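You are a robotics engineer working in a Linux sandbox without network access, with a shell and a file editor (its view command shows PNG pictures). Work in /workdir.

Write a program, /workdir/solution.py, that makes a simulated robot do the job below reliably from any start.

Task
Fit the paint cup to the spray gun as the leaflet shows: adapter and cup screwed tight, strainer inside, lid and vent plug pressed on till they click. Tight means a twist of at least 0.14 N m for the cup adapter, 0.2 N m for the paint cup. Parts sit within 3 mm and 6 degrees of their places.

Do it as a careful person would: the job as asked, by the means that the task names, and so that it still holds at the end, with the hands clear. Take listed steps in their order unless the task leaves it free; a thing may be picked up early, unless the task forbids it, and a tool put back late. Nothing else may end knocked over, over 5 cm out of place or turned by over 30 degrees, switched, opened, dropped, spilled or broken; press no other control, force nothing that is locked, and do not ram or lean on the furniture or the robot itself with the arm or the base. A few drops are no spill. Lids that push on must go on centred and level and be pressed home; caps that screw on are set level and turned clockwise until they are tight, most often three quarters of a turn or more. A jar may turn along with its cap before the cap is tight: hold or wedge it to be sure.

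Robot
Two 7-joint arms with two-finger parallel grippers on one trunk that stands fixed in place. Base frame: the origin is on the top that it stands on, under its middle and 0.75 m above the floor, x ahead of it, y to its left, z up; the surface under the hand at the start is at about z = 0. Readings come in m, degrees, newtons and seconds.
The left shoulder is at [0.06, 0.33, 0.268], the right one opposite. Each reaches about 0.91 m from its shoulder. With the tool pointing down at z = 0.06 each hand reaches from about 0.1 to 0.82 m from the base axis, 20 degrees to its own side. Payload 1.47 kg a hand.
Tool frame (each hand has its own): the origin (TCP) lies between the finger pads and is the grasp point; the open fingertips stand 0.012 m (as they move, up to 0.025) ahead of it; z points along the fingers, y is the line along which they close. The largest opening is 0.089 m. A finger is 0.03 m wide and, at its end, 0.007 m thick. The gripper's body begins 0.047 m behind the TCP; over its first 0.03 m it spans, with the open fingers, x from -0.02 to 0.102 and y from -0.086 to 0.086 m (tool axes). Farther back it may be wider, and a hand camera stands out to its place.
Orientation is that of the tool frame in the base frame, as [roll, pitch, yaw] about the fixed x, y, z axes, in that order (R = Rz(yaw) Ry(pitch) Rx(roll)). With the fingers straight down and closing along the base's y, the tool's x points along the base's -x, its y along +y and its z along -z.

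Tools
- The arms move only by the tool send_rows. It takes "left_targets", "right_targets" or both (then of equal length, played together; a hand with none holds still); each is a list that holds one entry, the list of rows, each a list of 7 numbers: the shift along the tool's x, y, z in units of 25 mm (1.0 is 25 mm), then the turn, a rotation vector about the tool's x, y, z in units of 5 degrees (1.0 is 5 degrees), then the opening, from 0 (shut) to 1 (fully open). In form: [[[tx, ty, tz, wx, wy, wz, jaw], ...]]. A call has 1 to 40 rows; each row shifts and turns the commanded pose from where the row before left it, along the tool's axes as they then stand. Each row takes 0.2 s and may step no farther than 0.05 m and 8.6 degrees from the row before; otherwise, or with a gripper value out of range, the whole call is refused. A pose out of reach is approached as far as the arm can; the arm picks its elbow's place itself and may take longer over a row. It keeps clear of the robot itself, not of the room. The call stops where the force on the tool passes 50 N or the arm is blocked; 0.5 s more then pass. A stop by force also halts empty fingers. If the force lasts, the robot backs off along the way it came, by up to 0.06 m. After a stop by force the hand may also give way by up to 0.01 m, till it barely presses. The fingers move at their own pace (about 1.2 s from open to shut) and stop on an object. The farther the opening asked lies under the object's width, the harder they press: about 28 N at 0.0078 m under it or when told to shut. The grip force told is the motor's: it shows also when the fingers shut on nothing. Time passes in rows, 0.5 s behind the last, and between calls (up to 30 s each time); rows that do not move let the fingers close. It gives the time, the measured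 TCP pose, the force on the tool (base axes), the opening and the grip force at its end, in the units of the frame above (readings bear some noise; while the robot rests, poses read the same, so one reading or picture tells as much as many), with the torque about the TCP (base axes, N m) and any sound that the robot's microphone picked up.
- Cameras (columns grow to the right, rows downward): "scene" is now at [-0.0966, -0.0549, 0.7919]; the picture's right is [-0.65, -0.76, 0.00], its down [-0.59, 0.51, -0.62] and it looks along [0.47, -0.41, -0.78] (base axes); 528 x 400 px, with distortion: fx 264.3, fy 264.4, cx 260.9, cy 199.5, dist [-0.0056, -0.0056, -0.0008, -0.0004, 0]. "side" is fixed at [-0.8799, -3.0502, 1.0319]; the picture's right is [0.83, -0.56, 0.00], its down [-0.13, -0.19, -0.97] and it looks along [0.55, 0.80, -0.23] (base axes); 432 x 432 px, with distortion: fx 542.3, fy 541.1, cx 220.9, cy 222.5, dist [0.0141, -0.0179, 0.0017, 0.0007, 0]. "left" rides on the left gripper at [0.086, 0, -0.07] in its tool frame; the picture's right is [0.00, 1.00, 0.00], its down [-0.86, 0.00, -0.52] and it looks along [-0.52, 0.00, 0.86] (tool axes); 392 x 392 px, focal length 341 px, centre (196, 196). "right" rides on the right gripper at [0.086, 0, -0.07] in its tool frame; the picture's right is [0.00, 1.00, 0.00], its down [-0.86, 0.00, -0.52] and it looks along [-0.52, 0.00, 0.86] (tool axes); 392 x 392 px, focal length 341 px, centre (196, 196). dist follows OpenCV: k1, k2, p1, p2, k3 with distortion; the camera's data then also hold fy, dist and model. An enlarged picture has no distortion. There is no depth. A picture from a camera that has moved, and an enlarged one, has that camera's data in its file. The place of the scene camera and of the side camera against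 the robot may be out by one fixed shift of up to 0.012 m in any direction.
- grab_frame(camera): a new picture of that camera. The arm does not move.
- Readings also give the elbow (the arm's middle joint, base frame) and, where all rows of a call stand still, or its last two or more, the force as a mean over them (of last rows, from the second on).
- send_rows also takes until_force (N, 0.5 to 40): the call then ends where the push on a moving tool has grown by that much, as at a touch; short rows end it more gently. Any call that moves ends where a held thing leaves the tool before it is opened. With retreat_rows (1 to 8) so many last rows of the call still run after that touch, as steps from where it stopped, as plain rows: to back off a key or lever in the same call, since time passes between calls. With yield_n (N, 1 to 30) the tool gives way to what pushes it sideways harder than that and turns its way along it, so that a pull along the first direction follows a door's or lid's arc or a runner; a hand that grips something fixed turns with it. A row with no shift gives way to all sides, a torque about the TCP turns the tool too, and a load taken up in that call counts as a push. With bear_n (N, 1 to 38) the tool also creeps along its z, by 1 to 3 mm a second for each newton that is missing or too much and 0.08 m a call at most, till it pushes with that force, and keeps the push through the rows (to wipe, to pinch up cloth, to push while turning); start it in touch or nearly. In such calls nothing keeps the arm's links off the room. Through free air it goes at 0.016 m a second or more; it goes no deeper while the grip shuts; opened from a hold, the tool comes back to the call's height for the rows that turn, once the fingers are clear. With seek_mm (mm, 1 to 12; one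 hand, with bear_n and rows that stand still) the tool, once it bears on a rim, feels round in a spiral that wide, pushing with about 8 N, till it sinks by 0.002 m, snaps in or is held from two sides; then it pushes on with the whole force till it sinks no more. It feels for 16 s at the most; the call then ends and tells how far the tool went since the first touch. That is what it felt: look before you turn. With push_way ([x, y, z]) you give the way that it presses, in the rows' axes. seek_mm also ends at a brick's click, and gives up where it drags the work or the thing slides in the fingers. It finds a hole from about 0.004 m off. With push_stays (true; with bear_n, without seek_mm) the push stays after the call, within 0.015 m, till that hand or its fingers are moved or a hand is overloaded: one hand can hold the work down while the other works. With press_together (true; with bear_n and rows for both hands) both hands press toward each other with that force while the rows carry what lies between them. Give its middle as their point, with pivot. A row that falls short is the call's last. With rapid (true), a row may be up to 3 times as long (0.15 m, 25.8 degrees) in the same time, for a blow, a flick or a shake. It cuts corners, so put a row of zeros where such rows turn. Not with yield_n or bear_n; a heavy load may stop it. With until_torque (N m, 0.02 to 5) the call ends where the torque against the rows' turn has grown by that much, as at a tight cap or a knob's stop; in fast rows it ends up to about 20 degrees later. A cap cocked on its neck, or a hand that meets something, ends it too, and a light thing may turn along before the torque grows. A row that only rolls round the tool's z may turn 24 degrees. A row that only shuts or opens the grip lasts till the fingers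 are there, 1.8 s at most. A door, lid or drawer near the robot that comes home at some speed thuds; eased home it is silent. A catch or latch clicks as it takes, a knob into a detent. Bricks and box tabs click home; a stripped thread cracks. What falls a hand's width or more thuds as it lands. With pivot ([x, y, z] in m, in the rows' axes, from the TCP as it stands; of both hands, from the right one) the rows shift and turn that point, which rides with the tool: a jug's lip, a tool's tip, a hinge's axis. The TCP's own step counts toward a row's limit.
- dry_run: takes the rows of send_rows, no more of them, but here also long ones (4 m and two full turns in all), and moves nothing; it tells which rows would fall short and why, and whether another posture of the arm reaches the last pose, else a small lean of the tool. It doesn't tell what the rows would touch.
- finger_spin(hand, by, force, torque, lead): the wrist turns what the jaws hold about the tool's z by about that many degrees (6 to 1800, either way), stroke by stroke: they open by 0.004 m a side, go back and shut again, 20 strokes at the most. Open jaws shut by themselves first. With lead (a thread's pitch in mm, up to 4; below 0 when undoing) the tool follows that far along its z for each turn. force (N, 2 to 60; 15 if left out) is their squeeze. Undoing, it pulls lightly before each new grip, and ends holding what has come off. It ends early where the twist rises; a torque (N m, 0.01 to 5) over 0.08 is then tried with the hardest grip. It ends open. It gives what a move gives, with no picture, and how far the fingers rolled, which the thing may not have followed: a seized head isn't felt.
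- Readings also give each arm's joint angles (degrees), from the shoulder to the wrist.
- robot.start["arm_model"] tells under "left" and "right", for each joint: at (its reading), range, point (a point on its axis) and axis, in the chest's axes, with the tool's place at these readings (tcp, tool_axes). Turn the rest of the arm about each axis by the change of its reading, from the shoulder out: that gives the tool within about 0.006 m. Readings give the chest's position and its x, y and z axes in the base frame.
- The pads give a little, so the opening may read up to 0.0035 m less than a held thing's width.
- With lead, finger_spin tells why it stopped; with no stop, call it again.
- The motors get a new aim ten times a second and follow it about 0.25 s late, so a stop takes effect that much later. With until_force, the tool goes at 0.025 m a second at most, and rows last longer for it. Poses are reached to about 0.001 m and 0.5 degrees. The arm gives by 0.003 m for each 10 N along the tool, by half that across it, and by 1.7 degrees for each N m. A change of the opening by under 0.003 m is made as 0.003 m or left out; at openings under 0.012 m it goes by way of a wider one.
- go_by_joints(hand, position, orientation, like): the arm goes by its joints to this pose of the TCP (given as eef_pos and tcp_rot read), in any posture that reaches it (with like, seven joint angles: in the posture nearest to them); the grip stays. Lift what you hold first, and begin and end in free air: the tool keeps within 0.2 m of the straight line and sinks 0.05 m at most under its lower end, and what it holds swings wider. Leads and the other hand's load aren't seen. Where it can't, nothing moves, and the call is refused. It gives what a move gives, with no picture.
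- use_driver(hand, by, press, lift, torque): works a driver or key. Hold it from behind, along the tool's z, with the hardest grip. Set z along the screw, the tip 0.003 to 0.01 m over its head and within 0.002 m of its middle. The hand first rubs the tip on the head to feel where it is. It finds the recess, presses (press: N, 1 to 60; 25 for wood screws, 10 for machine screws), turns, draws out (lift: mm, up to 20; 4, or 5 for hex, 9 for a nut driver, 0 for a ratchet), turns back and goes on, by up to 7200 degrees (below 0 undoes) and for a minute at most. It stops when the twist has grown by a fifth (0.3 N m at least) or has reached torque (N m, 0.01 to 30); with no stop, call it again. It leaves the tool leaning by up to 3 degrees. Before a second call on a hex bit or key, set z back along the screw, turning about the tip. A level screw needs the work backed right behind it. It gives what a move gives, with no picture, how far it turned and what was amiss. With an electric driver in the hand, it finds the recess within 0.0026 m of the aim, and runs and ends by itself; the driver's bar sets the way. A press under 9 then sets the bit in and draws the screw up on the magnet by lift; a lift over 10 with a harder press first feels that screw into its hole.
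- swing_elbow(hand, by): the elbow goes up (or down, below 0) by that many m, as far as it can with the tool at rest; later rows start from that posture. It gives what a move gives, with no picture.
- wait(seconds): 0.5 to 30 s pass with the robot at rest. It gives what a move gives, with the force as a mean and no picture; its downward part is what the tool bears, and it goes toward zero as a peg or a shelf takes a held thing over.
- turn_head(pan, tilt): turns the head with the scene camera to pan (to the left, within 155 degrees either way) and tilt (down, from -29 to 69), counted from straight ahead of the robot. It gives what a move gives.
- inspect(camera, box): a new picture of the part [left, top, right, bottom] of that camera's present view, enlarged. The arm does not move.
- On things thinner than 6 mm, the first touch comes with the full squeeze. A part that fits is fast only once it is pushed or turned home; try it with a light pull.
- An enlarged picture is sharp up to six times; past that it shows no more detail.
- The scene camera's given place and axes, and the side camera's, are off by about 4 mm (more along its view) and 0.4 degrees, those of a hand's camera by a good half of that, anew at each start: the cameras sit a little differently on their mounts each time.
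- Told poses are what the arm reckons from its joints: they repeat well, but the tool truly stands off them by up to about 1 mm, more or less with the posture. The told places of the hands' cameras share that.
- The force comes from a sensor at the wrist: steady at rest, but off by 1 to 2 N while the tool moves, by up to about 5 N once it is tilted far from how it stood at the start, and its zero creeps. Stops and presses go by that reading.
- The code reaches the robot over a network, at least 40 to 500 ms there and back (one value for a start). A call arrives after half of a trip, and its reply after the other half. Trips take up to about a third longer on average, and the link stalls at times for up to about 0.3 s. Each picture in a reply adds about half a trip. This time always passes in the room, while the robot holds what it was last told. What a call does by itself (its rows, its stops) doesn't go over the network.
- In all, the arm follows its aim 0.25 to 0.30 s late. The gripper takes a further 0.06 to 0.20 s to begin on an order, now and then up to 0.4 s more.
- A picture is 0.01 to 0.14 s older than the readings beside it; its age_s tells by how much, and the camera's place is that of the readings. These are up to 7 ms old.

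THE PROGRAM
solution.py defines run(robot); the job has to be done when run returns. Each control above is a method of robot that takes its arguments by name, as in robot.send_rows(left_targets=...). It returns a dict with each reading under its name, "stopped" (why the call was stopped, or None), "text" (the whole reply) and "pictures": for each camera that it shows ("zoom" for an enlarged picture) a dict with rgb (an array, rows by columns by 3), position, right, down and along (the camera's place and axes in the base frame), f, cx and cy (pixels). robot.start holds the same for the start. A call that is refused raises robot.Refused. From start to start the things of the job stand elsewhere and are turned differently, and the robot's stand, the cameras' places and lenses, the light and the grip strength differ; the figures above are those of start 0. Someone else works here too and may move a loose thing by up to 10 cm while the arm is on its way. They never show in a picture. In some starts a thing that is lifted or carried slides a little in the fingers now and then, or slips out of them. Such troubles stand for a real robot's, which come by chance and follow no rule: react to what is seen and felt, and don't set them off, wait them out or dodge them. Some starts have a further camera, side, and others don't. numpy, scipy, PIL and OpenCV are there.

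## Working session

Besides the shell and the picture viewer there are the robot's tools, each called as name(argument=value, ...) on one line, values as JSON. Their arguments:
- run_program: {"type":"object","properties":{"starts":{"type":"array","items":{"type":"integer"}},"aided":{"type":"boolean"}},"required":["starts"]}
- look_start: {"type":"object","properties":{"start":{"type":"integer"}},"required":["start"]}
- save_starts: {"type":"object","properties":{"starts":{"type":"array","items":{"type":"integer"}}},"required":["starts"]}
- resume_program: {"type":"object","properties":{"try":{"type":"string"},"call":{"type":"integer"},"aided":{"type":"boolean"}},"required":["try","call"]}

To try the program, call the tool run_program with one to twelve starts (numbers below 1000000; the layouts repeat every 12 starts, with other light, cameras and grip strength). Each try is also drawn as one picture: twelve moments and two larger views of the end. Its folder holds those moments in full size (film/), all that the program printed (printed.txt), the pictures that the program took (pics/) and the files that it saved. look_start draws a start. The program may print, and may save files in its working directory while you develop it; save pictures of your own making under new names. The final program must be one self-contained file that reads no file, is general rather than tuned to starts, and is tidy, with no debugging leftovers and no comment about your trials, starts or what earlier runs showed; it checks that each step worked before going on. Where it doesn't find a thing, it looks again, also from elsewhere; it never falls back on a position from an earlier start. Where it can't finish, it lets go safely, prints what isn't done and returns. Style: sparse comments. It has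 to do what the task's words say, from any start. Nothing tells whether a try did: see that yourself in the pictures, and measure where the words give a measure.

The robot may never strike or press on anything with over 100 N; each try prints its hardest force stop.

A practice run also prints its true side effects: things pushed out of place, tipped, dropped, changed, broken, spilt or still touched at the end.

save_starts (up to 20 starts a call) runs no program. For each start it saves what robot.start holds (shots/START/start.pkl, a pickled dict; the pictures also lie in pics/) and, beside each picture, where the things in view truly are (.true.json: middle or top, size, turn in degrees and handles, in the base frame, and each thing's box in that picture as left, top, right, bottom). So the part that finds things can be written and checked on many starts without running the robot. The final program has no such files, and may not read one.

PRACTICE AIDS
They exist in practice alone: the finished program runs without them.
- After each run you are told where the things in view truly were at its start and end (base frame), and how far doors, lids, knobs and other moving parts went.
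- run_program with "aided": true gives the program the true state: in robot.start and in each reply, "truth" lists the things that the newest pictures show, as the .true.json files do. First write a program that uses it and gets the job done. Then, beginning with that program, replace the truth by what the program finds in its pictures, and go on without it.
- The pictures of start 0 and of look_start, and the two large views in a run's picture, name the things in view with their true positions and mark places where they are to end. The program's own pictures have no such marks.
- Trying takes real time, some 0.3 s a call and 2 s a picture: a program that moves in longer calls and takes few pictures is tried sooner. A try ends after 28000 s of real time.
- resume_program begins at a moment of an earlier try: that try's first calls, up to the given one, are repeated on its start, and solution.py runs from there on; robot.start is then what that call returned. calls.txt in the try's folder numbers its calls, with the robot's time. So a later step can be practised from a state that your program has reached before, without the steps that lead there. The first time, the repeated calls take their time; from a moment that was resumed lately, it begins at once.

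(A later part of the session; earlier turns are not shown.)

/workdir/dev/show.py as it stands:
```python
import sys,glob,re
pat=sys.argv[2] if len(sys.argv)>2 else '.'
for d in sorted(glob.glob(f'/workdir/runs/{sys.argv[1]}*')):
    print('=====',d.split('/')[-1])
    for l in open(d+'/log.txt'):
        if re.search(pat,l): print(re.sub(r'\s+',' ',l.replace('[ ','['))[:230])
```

```bash
cd /workdir && python dev/show.py 019_start0 '^(?!.*(colour|id_|saved|board|gun \())' | head -40;  python dev/show.py 019_start1/../019_start1 'zzz'; python - <<'EOF'
import re
for l in open('/workdir/runs/019_start1/log.txt'):
    if not re.search('colour|id_|saved|board|gun \(',l): print(re.sub(r'\s+',' ',l.replace('[ ','['))[:230])
EOF
```

```text
===== 019_start0
[15 11s] calibrated right [1.82 1.34 1.91] 
[78 86s] grasp 4.29 left (np.int64(90), np.int64(170)) hold [-13.2 0. 20.39] gape 32 pick 0.57 [189.56 -202.96 40.29] z[0.01 -0.17 -0.98] [35. 24. 43. 119. -25. 35. 97.] put 1.16 z[-0.26 -0.97 -0. ] 0.6s 
[98 106s] calibrated left [0.74 2.15 -2.24] 
[110 119s] fit 6 pick share 0.65 [0.65] [176.14 -207.41 20.31] z[1. 0.07 -0.02] moved [-0.55 0.02 -0.15] [-0.07 0.9 -0.56] 
[110 119s] centre [192.4 -206.21 20.05] tilt 90.9 truth [192. -206. 21.] 90 
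[117 131s] fit 7 sight_load share 0.68 [0.68] [175.86 -202.59 80.22] z[1. 0.08 -0.01] moved [0.18 -0.14 0.39] [-0. 0.22 -0.13] 
[117 131s] centre [192.11 -201.29 80.02] tilt 90.7 truth [192. -202. 81.] 90 
[117 131s] == done pick cup adapter 
[117 131s] vantage [-0. 0. 15.] 
[119 141s] joint miss [-6.25 0.02 6.29 0.01 -0.53 0.17 0.52] 
[120 144s] joint miss [-18.57 -0.3 18.47 0.08 0.74 -0.07 -0.32] 
[120 144s] follow TROUBLE the left arm left its way (None) 
[121 148s] joint miss [-10.25 0.08 10.16 -0.12 -0.22 0.11 0.14] 
[122 150s] joint miss [-20.9 0.35 21.02 -0.03 -0.73 -0.17 0.37] 
[122 150s] follow TROUBLE the left arm left its way (None) 
[127 161s] joint miss [-14.32 -0.01 14.42 -0.1 0.25 -0.18 0.01] 
[127 161s] follow TROUBLE the left arm left its way (None) 
[127 161s] bring TROUBLE the left arm left its way (None) 
[127 161s] insert TROUBLE the left arm left its way (None) 
[143 196s] vantage [0. -0. 15.] 
[153 221s] fit 8 sight_stack share 0.61 [0.61] [270.44 -278.82 176.01] z[0. 0. 1.] moved [-1.19 -0.19 0.01] [-0.01 0.03 -0. ] 
[154 222s] fit 9 sight_load share 0.19 [0.19] [272.03 -279.67 205.34] z[0. 0.04 1. ] moved [2.06 -0.08 1.06] [0. 2.34 0.01] 
[154 222s] centre [272.1 -279.02 221.63] tilt 2.3 truth [272. -277. 209.] 1 
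[154 223s] fit 10 sight_load share 0.26 [0.26] [272.5 -276.19 196.48] z[-0.03 -0.17 0.99] moved [-7.02 0.11 1.1 ] [-0.01 -9.76 0.04] 
[154 223s] centre [271.97 -278.91 212.54] tilt 9.8 truth [272. -277. 209.] 1 
[154 223s] sight_load TROUBLE the cup adapter is not in the hand as it should be 
[154 223s] bring TROUBLE the cup adapter is not in the hand as it should be 
[154 223s] insert TROUBLE the cup adapter is not in the hand as it should be 
[154 223s] lay TROUBLE there is no place to lay the cup adapter down 
[172 259s] vantage [0. -0. 15.] 
[183 282s] fit 11 sight_stack share 0.50 [0.5] [270.34 -279.03 175.97] z[0. 0. 1.] moved [-1.22 -0.68 -0.03] [-0.1 0.04 0. ] 
[184 283s] fit 12 sight_load share 0.20 [0.2] [272.15 -276.44 203.09] z[-0.01 -0.05 1. ] moved [-0.19 0.1 -1.07] [-0. -3.12 0. ] 
[184 283s] centre [271.99 -277.27 219.37] tilt 3.0 truth [272. -277. 203.] 1 
[184 283s] fit 13 sight_load share 0.21 [0.21] [272.38 -275.04 205.82] z[-0. 0. 1.] moved [2.54 0.1 -3.38] [0. -0.06 0.02] 
[184 283s] centre [272.37 -275.01 222.12] tilt 0.1 truth [272. -277. 203.] 1 
[184 283s] sight_load TROUBLE the cup adapter is not in the hand as it should be 
[184 283s] bring TROUBLE the cup adapter is not in the hand as it should be 
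[184 283s] insert TROUBLE the cup adapter is not in the hand as it should be 
[184 283s] lay TROUBLE there is no place to lay the cup adapter down 
===== 019_start1
===== 019_start10
[15 12s] calibrated right [0.36 0.06 0.42] 
[75 77s] grasp 2.75 right (np.int64(75), np.int64(180)) hold [-9.85 0. 22.54] gape 39 pick 0.46 [261.26 -101.09 31.37] z[-0.2 0.16 -0.97] [-34. -46. 72. 153. 62. 71. 31.] put 1.22 z[-0.25 -0.93 -0.26] 0.3s 
[85 87s] fit 6 pick share 0.70 [0.7] [249.75 -91.45 12.63] z[0.78 -0.63 -0.01] moved [0.45 0.01 0.26] [0.48 0.6 0.43] 
[85 87s] centre [262.44 -101.68 12.41] tilt 90.8 truth [262. -102. 13.] 90 
[91 95s] send_rows stopped: stopped in row 2 (right hand): the held thing left the tool; the commanded pose is now the measured one 
[91 95s] reach TROUBLE the cup adapter slipped out of the hand 
[91 95s] pick TROUBLE the cup adapter slipped out of the hand 
[91 95s] fetch TROUBLE the cup adapter slipped out of the hand 
[112 122s] grasp 3.56 right (np.int64(-90), np.int64(0)) hold [16. 0. 18.39] gape 39 pick 0.39 [143.2 -19.81 30.54] z[0. -0. -1.] [20. 23. 67. 129. 149. -46. -47.] put 0.94 z[-0. -1. -0.] 0.4s 
[128 136s] fit 8 pick share 0.61 [0.61] [157.7 -26.77 11.53] z[-0.9 0.43 -0.02] moved [0.02 -0.14 -0.96] [-0.52 -1.1 0.45] 
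[128 136s] centre [142.96 -19.81 11.19] tilt 91.2 truth [144. -20. 13.] 90 
[135 144s] fit 9 sight_load share 0.72 [0.72] [157.71 -26.33 72.65] z[-0.91 0.42 -0.03] moved [0.51 0.09 -0.35] [-0. 0.45 -0.06] 
[135 144s] centre [142.93 -19.46 72.14] tilt 91.8 truth [144. -19. 73.] 90 
[135 144s] == done pick cup adapter 
[135 144s] vantage None 
[139 153s] joint miss [-5.99 0.38 6.36 -0. -0.35 -0.75 -0.47] 
[142 159s] joint miss [-7.71 0.04 7.25 -0.1 0.61 0.35 -0.39] 
[145 162s] fit 10 sight_stack share 0.64 [0.64] [300.47 -262.96 175.94] z[-0. -0. 1.] moved [1.04 0.75 -0.06] [0. -0.03 -0. ] 
[147 166s] joint miss [-9.11 0.11 9.19 -0.05 -0.03 0.07 0.4 ] 
[152 173s] fit 11 sight_load share 0.74 [0.74] [299.23 -262.47 224.79] z[-0. -0.02 1. ] moved [-1.2 0.27 -0.46] [-0. 1.3 -0.09] 
[152 173s] centre [299.22 -262.78 241.09] tilt 1.1 truth [300. -263. 241.] 1 
[158 182s] fit 12 sight_load share 0.00 [] [300.39 -262.24 182.61] z[0. -0. 1.] moved [0. 0. 0.] [0. 0. 0.] 
[158 182s] centre [300.46 -262.25 198.91] tilt 0.2 truth [301. -262. 199.] 2 
[158 182s] fit 13 sight_load share 0.00 [] [300.39 -262.24 182.61] z[0. -0. 1.] moved [0. 0. 0.] [0. 0. 0.] 
[158 182s] centre [300.46 -262.25 198.91] tilt 0.2 truth [301. -262. 199.] 2 
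[158 182s] sight_load TROUBLE the cup adapter is not in the hand as it should be 
[160 186s] insert TROUBLE the cup adapter is not in the hand as it should be 
[160 186s] lay TROUBLE there is no place to lay the cup adapter down 
[185 223s] calibrated left [-1.13 0.79 -1.42] 
[189 229s] joint miss [-11.71 -0.18 11.34 -0.14 0.63 0.42 -0.32] 
[190 231s] joint miss [-22.11 0.26 22.35 -0.15 -0.67 0.09 0.58] 
[190 231s] follow TROUBLE the left arm left its way (None) 
[191 232s] joint miss [-15.71 0.2 16.03 0.37 -0.93 -0.32 0.38] 
[191 232s] follow TROUBLE the left arm left its way (None) 
[199 243s] face TROUBLE no place to look from 
[199 243s] survey TROUBLE no place to look from 
[199 243s] take_stock TROUBLE no place to look from 
[199 243s] lay TROUBLE there is no place to lay the cup adapter down 
[200 246s] joint miss [-6.68 0.12 6.42 -0.27 0.5 0.5 -0.26] 
[201 248s] joint miss [-9.05 0.24 9.64 -0.24 -1.39 0.29 1.17] 
[207 256s] face TROUBLE no place to look from 
[207 256s] survey TROUBLE no place to look from 
[207 256s] take_stock TROUBLE no place to look from 
[207 256s] mount TROUBLE no place to look from 
[207 256s] lay TROUBLE there is no place to lay the cup adapter down 
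[210 261s] end <stdin>:3: SyntaxWarning: invalid escape sequence '\('
```

```bash
cd /workdir && wc -l src/* && ls dev runs | head -80
```

```text
   92 src/a_geometry.py
  288 src/b_models.py
  172 src/c_vision.py
  117 src/d_arm.py
  148 src/e_motion.py
  191 src/f_plan.py
   98 src/g_find.py
  234 src/h_cell.py
  350 src/i_job.py
 1690 total
dev:
a.png
b.png
base.py
build.py
camoff.py
fing.py
geo.py
geo2.py
geo3.py
hooks.py
kin.py
lay.py
lib.py
m0.png
m1.png
mock.py
sheet.py
show.py
t1.py
t10.py
t11.py
t12.py
t13.py
t2.py
t3.py
t4.py
t5.py
t6.py
t7.py
t8.py
t9.py
x1.py
x2.py
x3.py
x4.py
x5.py
x6.py

runs:
002_start0
003_start0
004_start0
004_start1
004_start10
004_start11
004_start2
004_start3
004_start4
004_start5
004_start6
004_start7
004_start8
004_start9
005_start0
006_start0
006_start17
006_start23
006_start4
006_start6
006_start9
007_start0
008_start0
008_start10
009_start10
010_start10
011_start6
012_start6
013_start6
014_start6
015_start6
016_start6
017_start6
018_start0
018_start6
019_start0
019_start1
019_start10
019_start4
```

```bash
cd /workdir && cat src/a_geometry.py src/b_models.py
```

```text
"""Fits the cup adapter, strainer, paint cup, lid and vent plug to the spray gun."""
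import collections
import contextlib
import itertools

import cv2
import numpy as np
from scipy.sparse.csgraph import dijkstra
from scipy.spatial.transform import Rotation

MM = 0.001
X, Y, Z = np.eye(3)
DOWN = np.diag([-1.0, 1.0, -1.0])


class Trouble(Exception):
    """A step did not work out as planned."""


class Refusal(Trouble):
    """The robot would not make a move."""


# ---------------------------------------------------------------- geometry

def unit(v):
    v = np.asarray(v, float)
    return v / (np.linalg.norm(v, axis=-1, keepdims=True) + 1e-12)


def turn(axis, degrees):
    return Rotation.from_rotvec(np.radians(degrees) * unit(axis)).as_matrix()


def pose(position=(0, 0, 0), axes=np.eye(3)):
    T = np.eye(4)
    T[:3, :3], T[:3, 3] = axes, position
    return T


def apply(T, points):
    return np.asarray(points) @ T[:3, :3].T + T[:3, 3]


def apply_all(poses, points):
    return points @ poses[..., :3, :3].swapaxes(-1, -2) + poses[..., None, :3, 3]


def mutual(a, b):
    squares = (a * a).sum(-1)[..., None] + (b * b).sum(-1)[..., None, :] - 2 * a @ b.swapaxes(-1, -2)
    return np.sqrt(np.maximum(squares, 0))


def inverse(T):
    return pose(-T[:3, :3].T @ T[:3, 3], T[:3, :3].T)


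def shifted(T, by):
    return pose(T[:3, 3] + by, T[:3, :3])


def angle(a, b):
    return np.degrees(np.arccos(np.clip(unit(a) @ unit(b), -1, 1)))


def swing(a, b):
    """The least turn that takes direction a to direction b."""
    axis = np.cross(a, b)
    if np.linalg.norm(axis) < 1e-8:
        axis = np.cross(a, [0.6, 0.8, 0.01])
    return turn(axis, angle(a, b))


def apart(A, B):
    spin = Rotation.from_matrix(A[:3, :3].T @ B[:3, :3]).magnitude()
    return np.linalg.norm(A[:3, 3] - B[:3, 3]), np.degrees(spin)


def between(A, B, share):
    spin = Rotation.from_matrix(A[:3, :3].T @ B[:3, :3]).as_rotvec()
    return pose(A[:3, 3] + share * (B[:3, 3] - A[:3, 3]),
                A[:3, :3] @ Rotation.from_rotvec(share * spin).as_matrix())


def heading(degrees):
    return turn(Z, degrees) @ X


def ramp(value, low, high):
    return np.clip((value - low) / (high - low), 0, 1)


# ---------------------------------------------------------------- shapes (mm)

ANY, RED, YELLOW, BLUE, GREY, DARK, BOARD, SLATE, PALE = range(9)


class Lines:
    """Straight edges: (from, to, a direction away from the solid, colour)."""

    def __init__(self, lines, middle=(0, 0, 0), spacing=1.0):
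        self.middle = np.array(middle) * MM
        rows = []
        for start, end, out, key in lines:
            start, end = np.array(start, float), np.array(end, float)
            count = max(2, int(np.linalg.norm(end - start) / spacing))
            run = (end - start) / count
            rows += [((start + (k + 0.5) * run) * MM, run * MM, out, key) for k in range(count)]
        self.points, self.tangents, self.outs, self.keys = (np.array(v) for v in zip(*rows))

    def outline(self, eye):
        return facing(eye, self.points, self.tangents, self.outs, self.keys)


def loop(corners, z, key):
    """The edges round a level polygon whose corners run anticlockwise."""
    corners = np.array([(x, y, z) for x, y in corners], float)
    return [(a, b, unit(np.cross(b - a, Z)), key) for a, b in zip(corners, np.roll(corners, -1, 0))]


def rectangle(x, y):
    return [(x[0], y[0]), (x[1], y[0]), (x[1], y[1]), (x[0], y[1])]


def facing(eye, points, tangents, outs, keys):
    """Outline points with normals square to the line of sight, and their lengths as seen."""
    normals = np.cross(tangents, unit(points - eye))
    lengths = np.linalg.norm(normals, axis=1)
    normals = unit(normals) * np.where((normals * outs).sum(1) < 0, -1, 1)[:, None]
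    return points, normals, keys, lengths


def tip_of(opening):
    """How far the fingertips stand ahead of the TCP."""
    return np.sqrt(0.055 ** 2 - (opening / 2 - 0.009) ** 2) - 0.030


class Turned:
    """A solid of revolution: profile corners (z, radius, colour of the face that follows)."""

    def __init__(self, profile, spacing=0.8):
        self.z, self.r = (np.array([corner[k] for corner in profile]) * MM for k in (0, 1))
        self.colours = np.array([corner[2] for corner in profile])
        self.height, self.radius = self.z.max(), self.r.max()
        self.middle = Z * (self.z.min() + self.height) / 2
        self.spacing = spacing * MM
        rings = []
        for z, r in zip(self.z, self.r):
            if r > 0:
                count = int(2 * np.pi * r / self.spacing)
                a = np.arange(count) * 2 * np.pi / count
                out = np.stack([np.cos(a), np.sin(a), 0 * a], 1)
                rings.append(np.hstack([r * out + z * Z, np.cross(Z, out) * self.spacing]))
        self.rings = np.vstack(rings)

    def cast(self, eye, rays):
        """Distance to and colour of the first face that each ray meets."""
        z0, z1, r0, r1 = self.z[:-1], self.z[1:], self.r[:-1], self.r[1:]
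        flat = z0 == z1
        slope = (r1 - r0) / np.where(flat, 1, z1 - z0)
        dz, at_eye = rays[:, 2:], r0 + slope * (eye[2] - z0)
        a = 1 - dz ** 2 - (slope * dz) ** 2
        b = rays[:, :2] @ eye[:2, None] - at_eye * slope * dz
        with np.errstate(all="ignore"):
            root = np.sqrt(b * b - a * (eye[:2] @ eye[:2] - at_eye ** 2))
            t = np.where(flat, (z0 - eye[2]) / dz, np.stack([(-b - root) / a, (-b + root) / a]))
            r = np.hypot(eye[0] + t * rays[:, :1], eye[1] + t * rays[:, 1:2])
            within = np.where(flat, (r - r0) * (r - r1), (eye[2] + t * dz - z0) * (eye[2] + t * dz - z1)) <= 0
        t = np.where(within, t, np.inf).min(0)
        return t.min(1), np.where(np.isfinite(t.min(1)), self.colours[t.argmin(1)], -1)

    def outline(self, eye):
        pieces = [self.rings]
        away, bearing = np.hypot(eye[0], eye[1]), np.arctan2(eye[1], eye[0])
        for z0, z1, r0, r1 in zip(self.z, self.z[1:], self.r, self.r[1:]):
            at_eye = r0 + (r1 - r0) * (eye[2] - z0) / max(z1 - z0, 1e-9)
            if z1 - z0 > MM and abs(at_eye) < away:
                count = int((z1 - z0) / self.spacing) + 1
                for a in bearing + np.arccos(at_eye / away) * np.array([-1, 1]):
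                    out = np.array([np.cos(a), np.sin(a), 0])
                    start, run = r0 * out + z0 * Z, ((r1 - r0) * out + (z1 - z0) * Z) / count
                    points = start + (np.arange(count) + 0.5)[:, None] * run
                    pieces.append(np.hstack([points, np.tile(run, (count, 1))]))
        points, tangents = np.hsplit(np.vstack(pieces), 2)
        _, normals, _, lengths = facing(eye, points, tangents, points - self.middle, None)
        far = np.linalg.norm(points - eye, axis=1)
        (t_in, inner), (t_out, outer) = (self.cast(eye, unit(points + k * 0.15 * MM * normals - eye))
                                         for k in (-1, 1))
        seen = self.cast(eye, unit(points - eye))[0] > far - 0.3 * MM
        seen &= np.maximum(t_in, t_out) > far - 0.3 * MM
        vivid = [np.isin(side, (RED, YELLOW, BLUE)) & (inner != outer) for side in (inner, outer)]
        keys = np.where(vivid[0], inner, np.where(vivid[1], outer, ANY))
        normals = normals * np.where(vivid[1] & ~vivid[0], -1, 1)[:, None]
        lengths = lengths * np.where(inner == outer, 0.5, 1)
        return points[seen], normals[seen], keys[seen], lengths[seen]


class Block:
    """A box, or with is_round a cylinder about z, grown by pad."""

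    def __init__(self, T, half, is_round=False, pad=0.0):
        self.T, self.half, self.is_round, self.pad = T, np.array(half, float), is_round, pad
        self.inverse = inverse(T)

    def moved(self, T):
        return Block(T @ self.T, self.half, self.is_round, self.pad)

    def distance(self, points):
        local = np.abs(apply(self.inverse, points))
        if self.is_round:
            local[..., 0], local[..., 1] = np.hypot(local[..., 0], local[..., 1]), 0
        x, y, z = (local[..., k] - self.half[k] for k in range(3))
        outside = np.sqrt(np.maximum(x, 0) ** 2 + np.maximum(y, 0) ** 2 + np.maximum(z, 0) ** 2)
        return outside + np.minimum(np.maximum(np.maximum(x, y), z), 0) - self.pad

    def entry(self, eye, rays, margin):
        """How far each ray runs before it enters."""
        normals = np.array([heading(a) for a in range(0, 180, 30 if self.is_round or self.pad else 90)] + [Z])
        if self.pad:
            normals = np.vstack([normals, unit(normals[:6:2] + Z), unit(normals[:6:2] - Z)])
        half = self.half[[0] * 6 + [2]] if self.is_round else np.abs(normals) @ self.half
        half = half + self.pad + margin
        start, run = normals @ apply(self.inverse, eye), rays @ (self.T[:3, :3] @ normals.T) + 1e-12
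        middle, reach = -start / run, half / np.abs(run)
        near, far = (middle - reach).max(-1), (middle + reach).min(-1)
        return np.where((near < far) & (near > 0), near, np.inf)


def box(x, y, z):
    spans = np.array([x, y, z]) * MM
    return Block(pose(spans.mean(1)), np.ptp(spans, axis=1) / 2)


def post(radius, z, x=0.0, y=0.0):
    return Block(pose(np.array([x, y, np.mean(z)]) * MM), np.array([radius, radius, np.ptp(z) / 2]) * MM, True)


def rod(start, end, radius):
    start, end = np.array(start), np.array(end)
    return Block(pose((start + end) / 2, swing(Z, end - start)), Z * np.linalg.norm(end - start) / 2, pad=radius)


def placed(blocks, T):
    return [block.moved(T) for block in blocks]


def room(blocks, points, radii=0.0):
    """The least gap between the blocks and each set of balls, (..., n, 3) with radii (n); at most 5 cm."""
    least = np.full(points.shape[:-1], 0.05) + radii
    flat = points.reshape(-1, 3)
    if len(flat):
        low, high = flat.min(0), flat.max(0)
        middle, extent = (low + high) / 2, np.linalg.norm(high - low) / 2 + np.max(radii) + 0.05
        for block in blocks:
            if block.distance(middle) < extent:
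                least = np.minimum(least, block.distance(points))
    return (least - radii).min(-1)


class Part:
    """A part, with z up as mounted from its lowest point.

    The heights of that point over the inlet are: where it meets the part below, where it is safely
    in, where it rests loose, and its seat.
    """

    def __init__(self, name, colour, profile, bulk, grip, heights, twist=0.0, click=False):
        self.name, self.colour, self.twist, self.click = name, colour, twist, click
        self.profile = profile
        self.shape = Turned(profile, 0.8 if max(r for _, r, _ in profile) < 20 else 1.6)
        self.blocks = [post(r, (z0, z1)) for z0, z1, r in bulk]
        self.grip, self.width = np.array(grip[:2]) * MM, 2 * grip[2] * MM
        self.entry, self.inside, self.rest, self.seat = np.array(heights) * MM
        around = np.array([heading(a) for a in range(0, 360, 20)])
        self.skin = np.vstack([(around * r + Z * z) * MM for z0, z1, r in bulk
                               for z in np.linspace(z0, z1, 2 + int((z1 - z0) / 15))])


ADAPTER = Part("cup adapter", BLUE,
               [(0, 0, GREY), (0, 5.7, GREY), (7.7, 5.7, BLUE), (7.7, 12.15, BLUE), (23.5, 12.15, BLUE),
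                (23.5, 8.1, GREY), (32.6, 8.1, GREY), (32.6, 5.95, GREY), (31.6, 5, GREY), (23.5, 5, BLUE),
                (23.5, 0, BLUE)],
               bulk=[(0, 8, 5.7), (8, 24, 12.4), (24, 33, 8.1)], grip=(8, 24, 12.4),
               heights=(0, -1.5, -3, -7.6), twist=0.14)
STRAINER = Part("paint strainer", YELLOW,
                [(1, 0, GREY), (1, 4.45, GREY), (19.1, 4.45, YELLOW), (19.1, 6.75, YELLOW), (20.4, 6.75, YELLOW),
                 (20.4, 5.45, YELLOW), (32.5, 5.45, YELLOW), (32.5, 0, YELLOW)],
                bulk=[(0, 19, 4.5), (19, 20.5, 6.8), (20.5, 33, 5.5)], grip=(21, 33, 5.5),
                heights=(25, 14, 6, 6))
CUP = Part("paint cup", PALE,
           [(0, 0, GREY), (0, 11, GREY), (12, 11, GREY), (27.8, 28.1, GREY), (83.9, 28.1, GREY), (83.9, 26, GREY),
            (28, 26, GREY), (14, 8, GREY), (14, 0, GREY)],
           bulk=[(0, 14, 12), (14, 21, 20), (21, 84, 28)], grip=(30, 84, 28),
           heights=(39, 25, 21, 16), twist=0.2)
LID = Part("cup lid", SLATE,
           [(0, 0, DARK), (0, 30.1, DARK), (11.4, 30.1, DARK), (11.4, 7.55, DARK), (15, 7.55, DARK), (15, 4.3, DARK),
            (13.9, 3.2, DARK), (9, 3.2, DARK), (9, 0, DARK)],
           bulk=[(0, 11.5, 30.3), (11.5, 15, 7.6)], grip=(0, 11.5, 30.3),
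           heights=(100, 95, 92, 91), click=True)
PLUG = Part("vent plug", RED,
            [(0, 0, RED), (0, 3, RED), (7.2, 3, RED), (7.2, 7.37, RED), (17.7, 7.37, RED), (19, 6.3, RED),
             (19, 0, RED)],
            bulk=[(0, 7, 3), (7, 19, 7.5)], grip=(7, 19, 7.5),
            heights=(106, 103.5, 100, 99), click=True)
PARTS = [ADAPTER, STRAINER, CUP, LID, PLUG]

# The gun's frame has its origin in the inlet's mouth and the nozzle towards -x.
INLET_HEIGHT = 168 * MM
INLET = Turned([(-12.5, 9.5, GREY), (0, 9.5, GREY), (0, 7.15, GREY), (-1, 6.15, GREY), (-12.8, 6.15, GREY),
                (-12.8, 0, GREY)], 0.6)
GUN_BLOCKS = [box((-48, 88), (-50, 50), (-168, -156)), box((38, 81), (-12, 12), (-156, -40)),
              box((8, 40), (-6, 6), (-99, -40)), box((-29, 67), (-12.5, 12.5), (-41, -13)),
              box((20, 88), (-12, 12), (-41, -3)), box((31, 60), (-3, 3), (-3, 12)), post(9.5, (-13, 0)),
              box((-48, -28), (-17, 17), (-44, -10)), box((-58, -48), (-5, 5), (-40, -14))]

GUN_LINES = Lines(loop(rectangle((-47.5, 87.5), (-50, 50)), -156, GREY), (20, 0, -156), 3)

BOARD_TOP = 8 * MM
HOLDERS = [(-128.5, 45.8, 11, 6, 10), (-128.4, -39.1, 9.5, 4.7, 21), (-50.5, -65.1, 8.3, 3.3, 9),
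           (123.2, 56.8, 16.5, 11.5, 10)]
BOARD_BLOCKS = [box((-155, 155), (-90, 90), (-30, 0))] + [post(r, (-1, h), x, y) for x, y, r, _, h in HOLDERS]

BOARD_LINES = Lines(loop(rectangle((-155, 155), (-90, 90)), 0, BOARD) + [
    line for x, y, _, bore, height in HOLDERS
    for line in loop([(x, y) + bore * heading(a)[:2] for a in range(0, 360, 30)], height, DARK)], spacing=3)

TABLE = box((-3000, 3000), (-3000, 3000), (-500, 0))
MAST = [post(54, (0, 55)), post(40, (50, 90)), box((-110, 73), (-27, 27), (83, 108)),
        rod([-0.01, 0, 0.11], [-0.15, 0, 0.72], 0.022), box((-190, -60), (-90, 90), (700, 830))]


CAMERA = pose([0.086, 0, -0.07], turn(Y, -31.15) @ turn(Z, 90))
WIDEST = 0.0887


def hand_blocks(opening):
    """The hand in tool axes: the fingers, and what lies behind them."""
    half, tip = opening / 2 / MM, tip_of(opening) / MM
    knuckle = 54 + 34 * (opening / 0.089) ** 0.8
    fingers = []
    for side in (-1, 1):
        fingers += [box((-16, 16), (side * half, side * (half + 7)), (tip - 39, tip)),
                    box((-9, 9), (side * (half + 7), side * (half + 13.5)), (tip - 39, tip - 8)),
                    box((-15, 15), (side * (half + 1), side * (half + 17)), (-50, tip - 38))]
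    return fingers, [box((-9, 9), (-knuckle, knuckle), (-85, tip - 54)),
                     box((-28, 28), (-53, 53), (-95, -47)), box((-37, 37), (-52, 52), (-160, -95)),
                     box((-59, -30), (-19, 19), (-121, -79)), box((30, 80), (-6, 6), (-127, -85)),
                     box((72, 113), (-17, 17), (-100, -64))]


def finger_lines(opening):
    """The fingers' edges that the hand's own camera sees, in tool axes."""
    half, tip = opening / 2 / MM + 0.05, tip_of(opening) / MM
    lines = []
    for s in (-1, 1):
        back = s * (half + 6.77)
        lines += [((-11, s * half, tip - 1.44), (11, s * half, tip - 1.44), -s * Y, DARK),
                  ((-13.97, s * half, tip - 33), (-13.97, s * half, tip - 5), -s * Y, DARK),
                  ((16.53, back, tip - 12), (16.53, back, tip - 4), s * Y, DARK),
                  ((15.53, s * (half + 2.6), tip - 1.51), (15.53, s * (half + 5.3), tip - 1.51), Z, DARK)]
    return Lines(lines, CAMERA[:3, 3] / MM, 0.7)


def surface(blocks, spacing):
    """Points all over the faces of boxes."""
    points = []
    for block in blocks:
        grid = np.array(list(itertools.product(*(np.linspace(-h, h, 2 + int(2 * h / spacing)) for h in block.half))))
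        points.append(apply(block.T, grid[(np.abs(grid) > block.half - 1e-9).any(1)]))
    return np.vstack(points)


def hand_balls(opening, fine, load=np.zeros((0, 3))):
    """The hand and its load as points in tool axes, with the gap that each should keep."""
    fingers, body = hand_blocks(opening)
    fingers, body = surface(fingers, 0.0055 if fine else 0.022), surface(body, 0.017 if fine else 0.04)
    gaps = np.array([0.7, 4, 2] if fine else [6, 11, 8]) * MM
    return np.vstack([fingers, body, load]), np.repeat(gaps, [len(fingers), len(body), len(load)])
```

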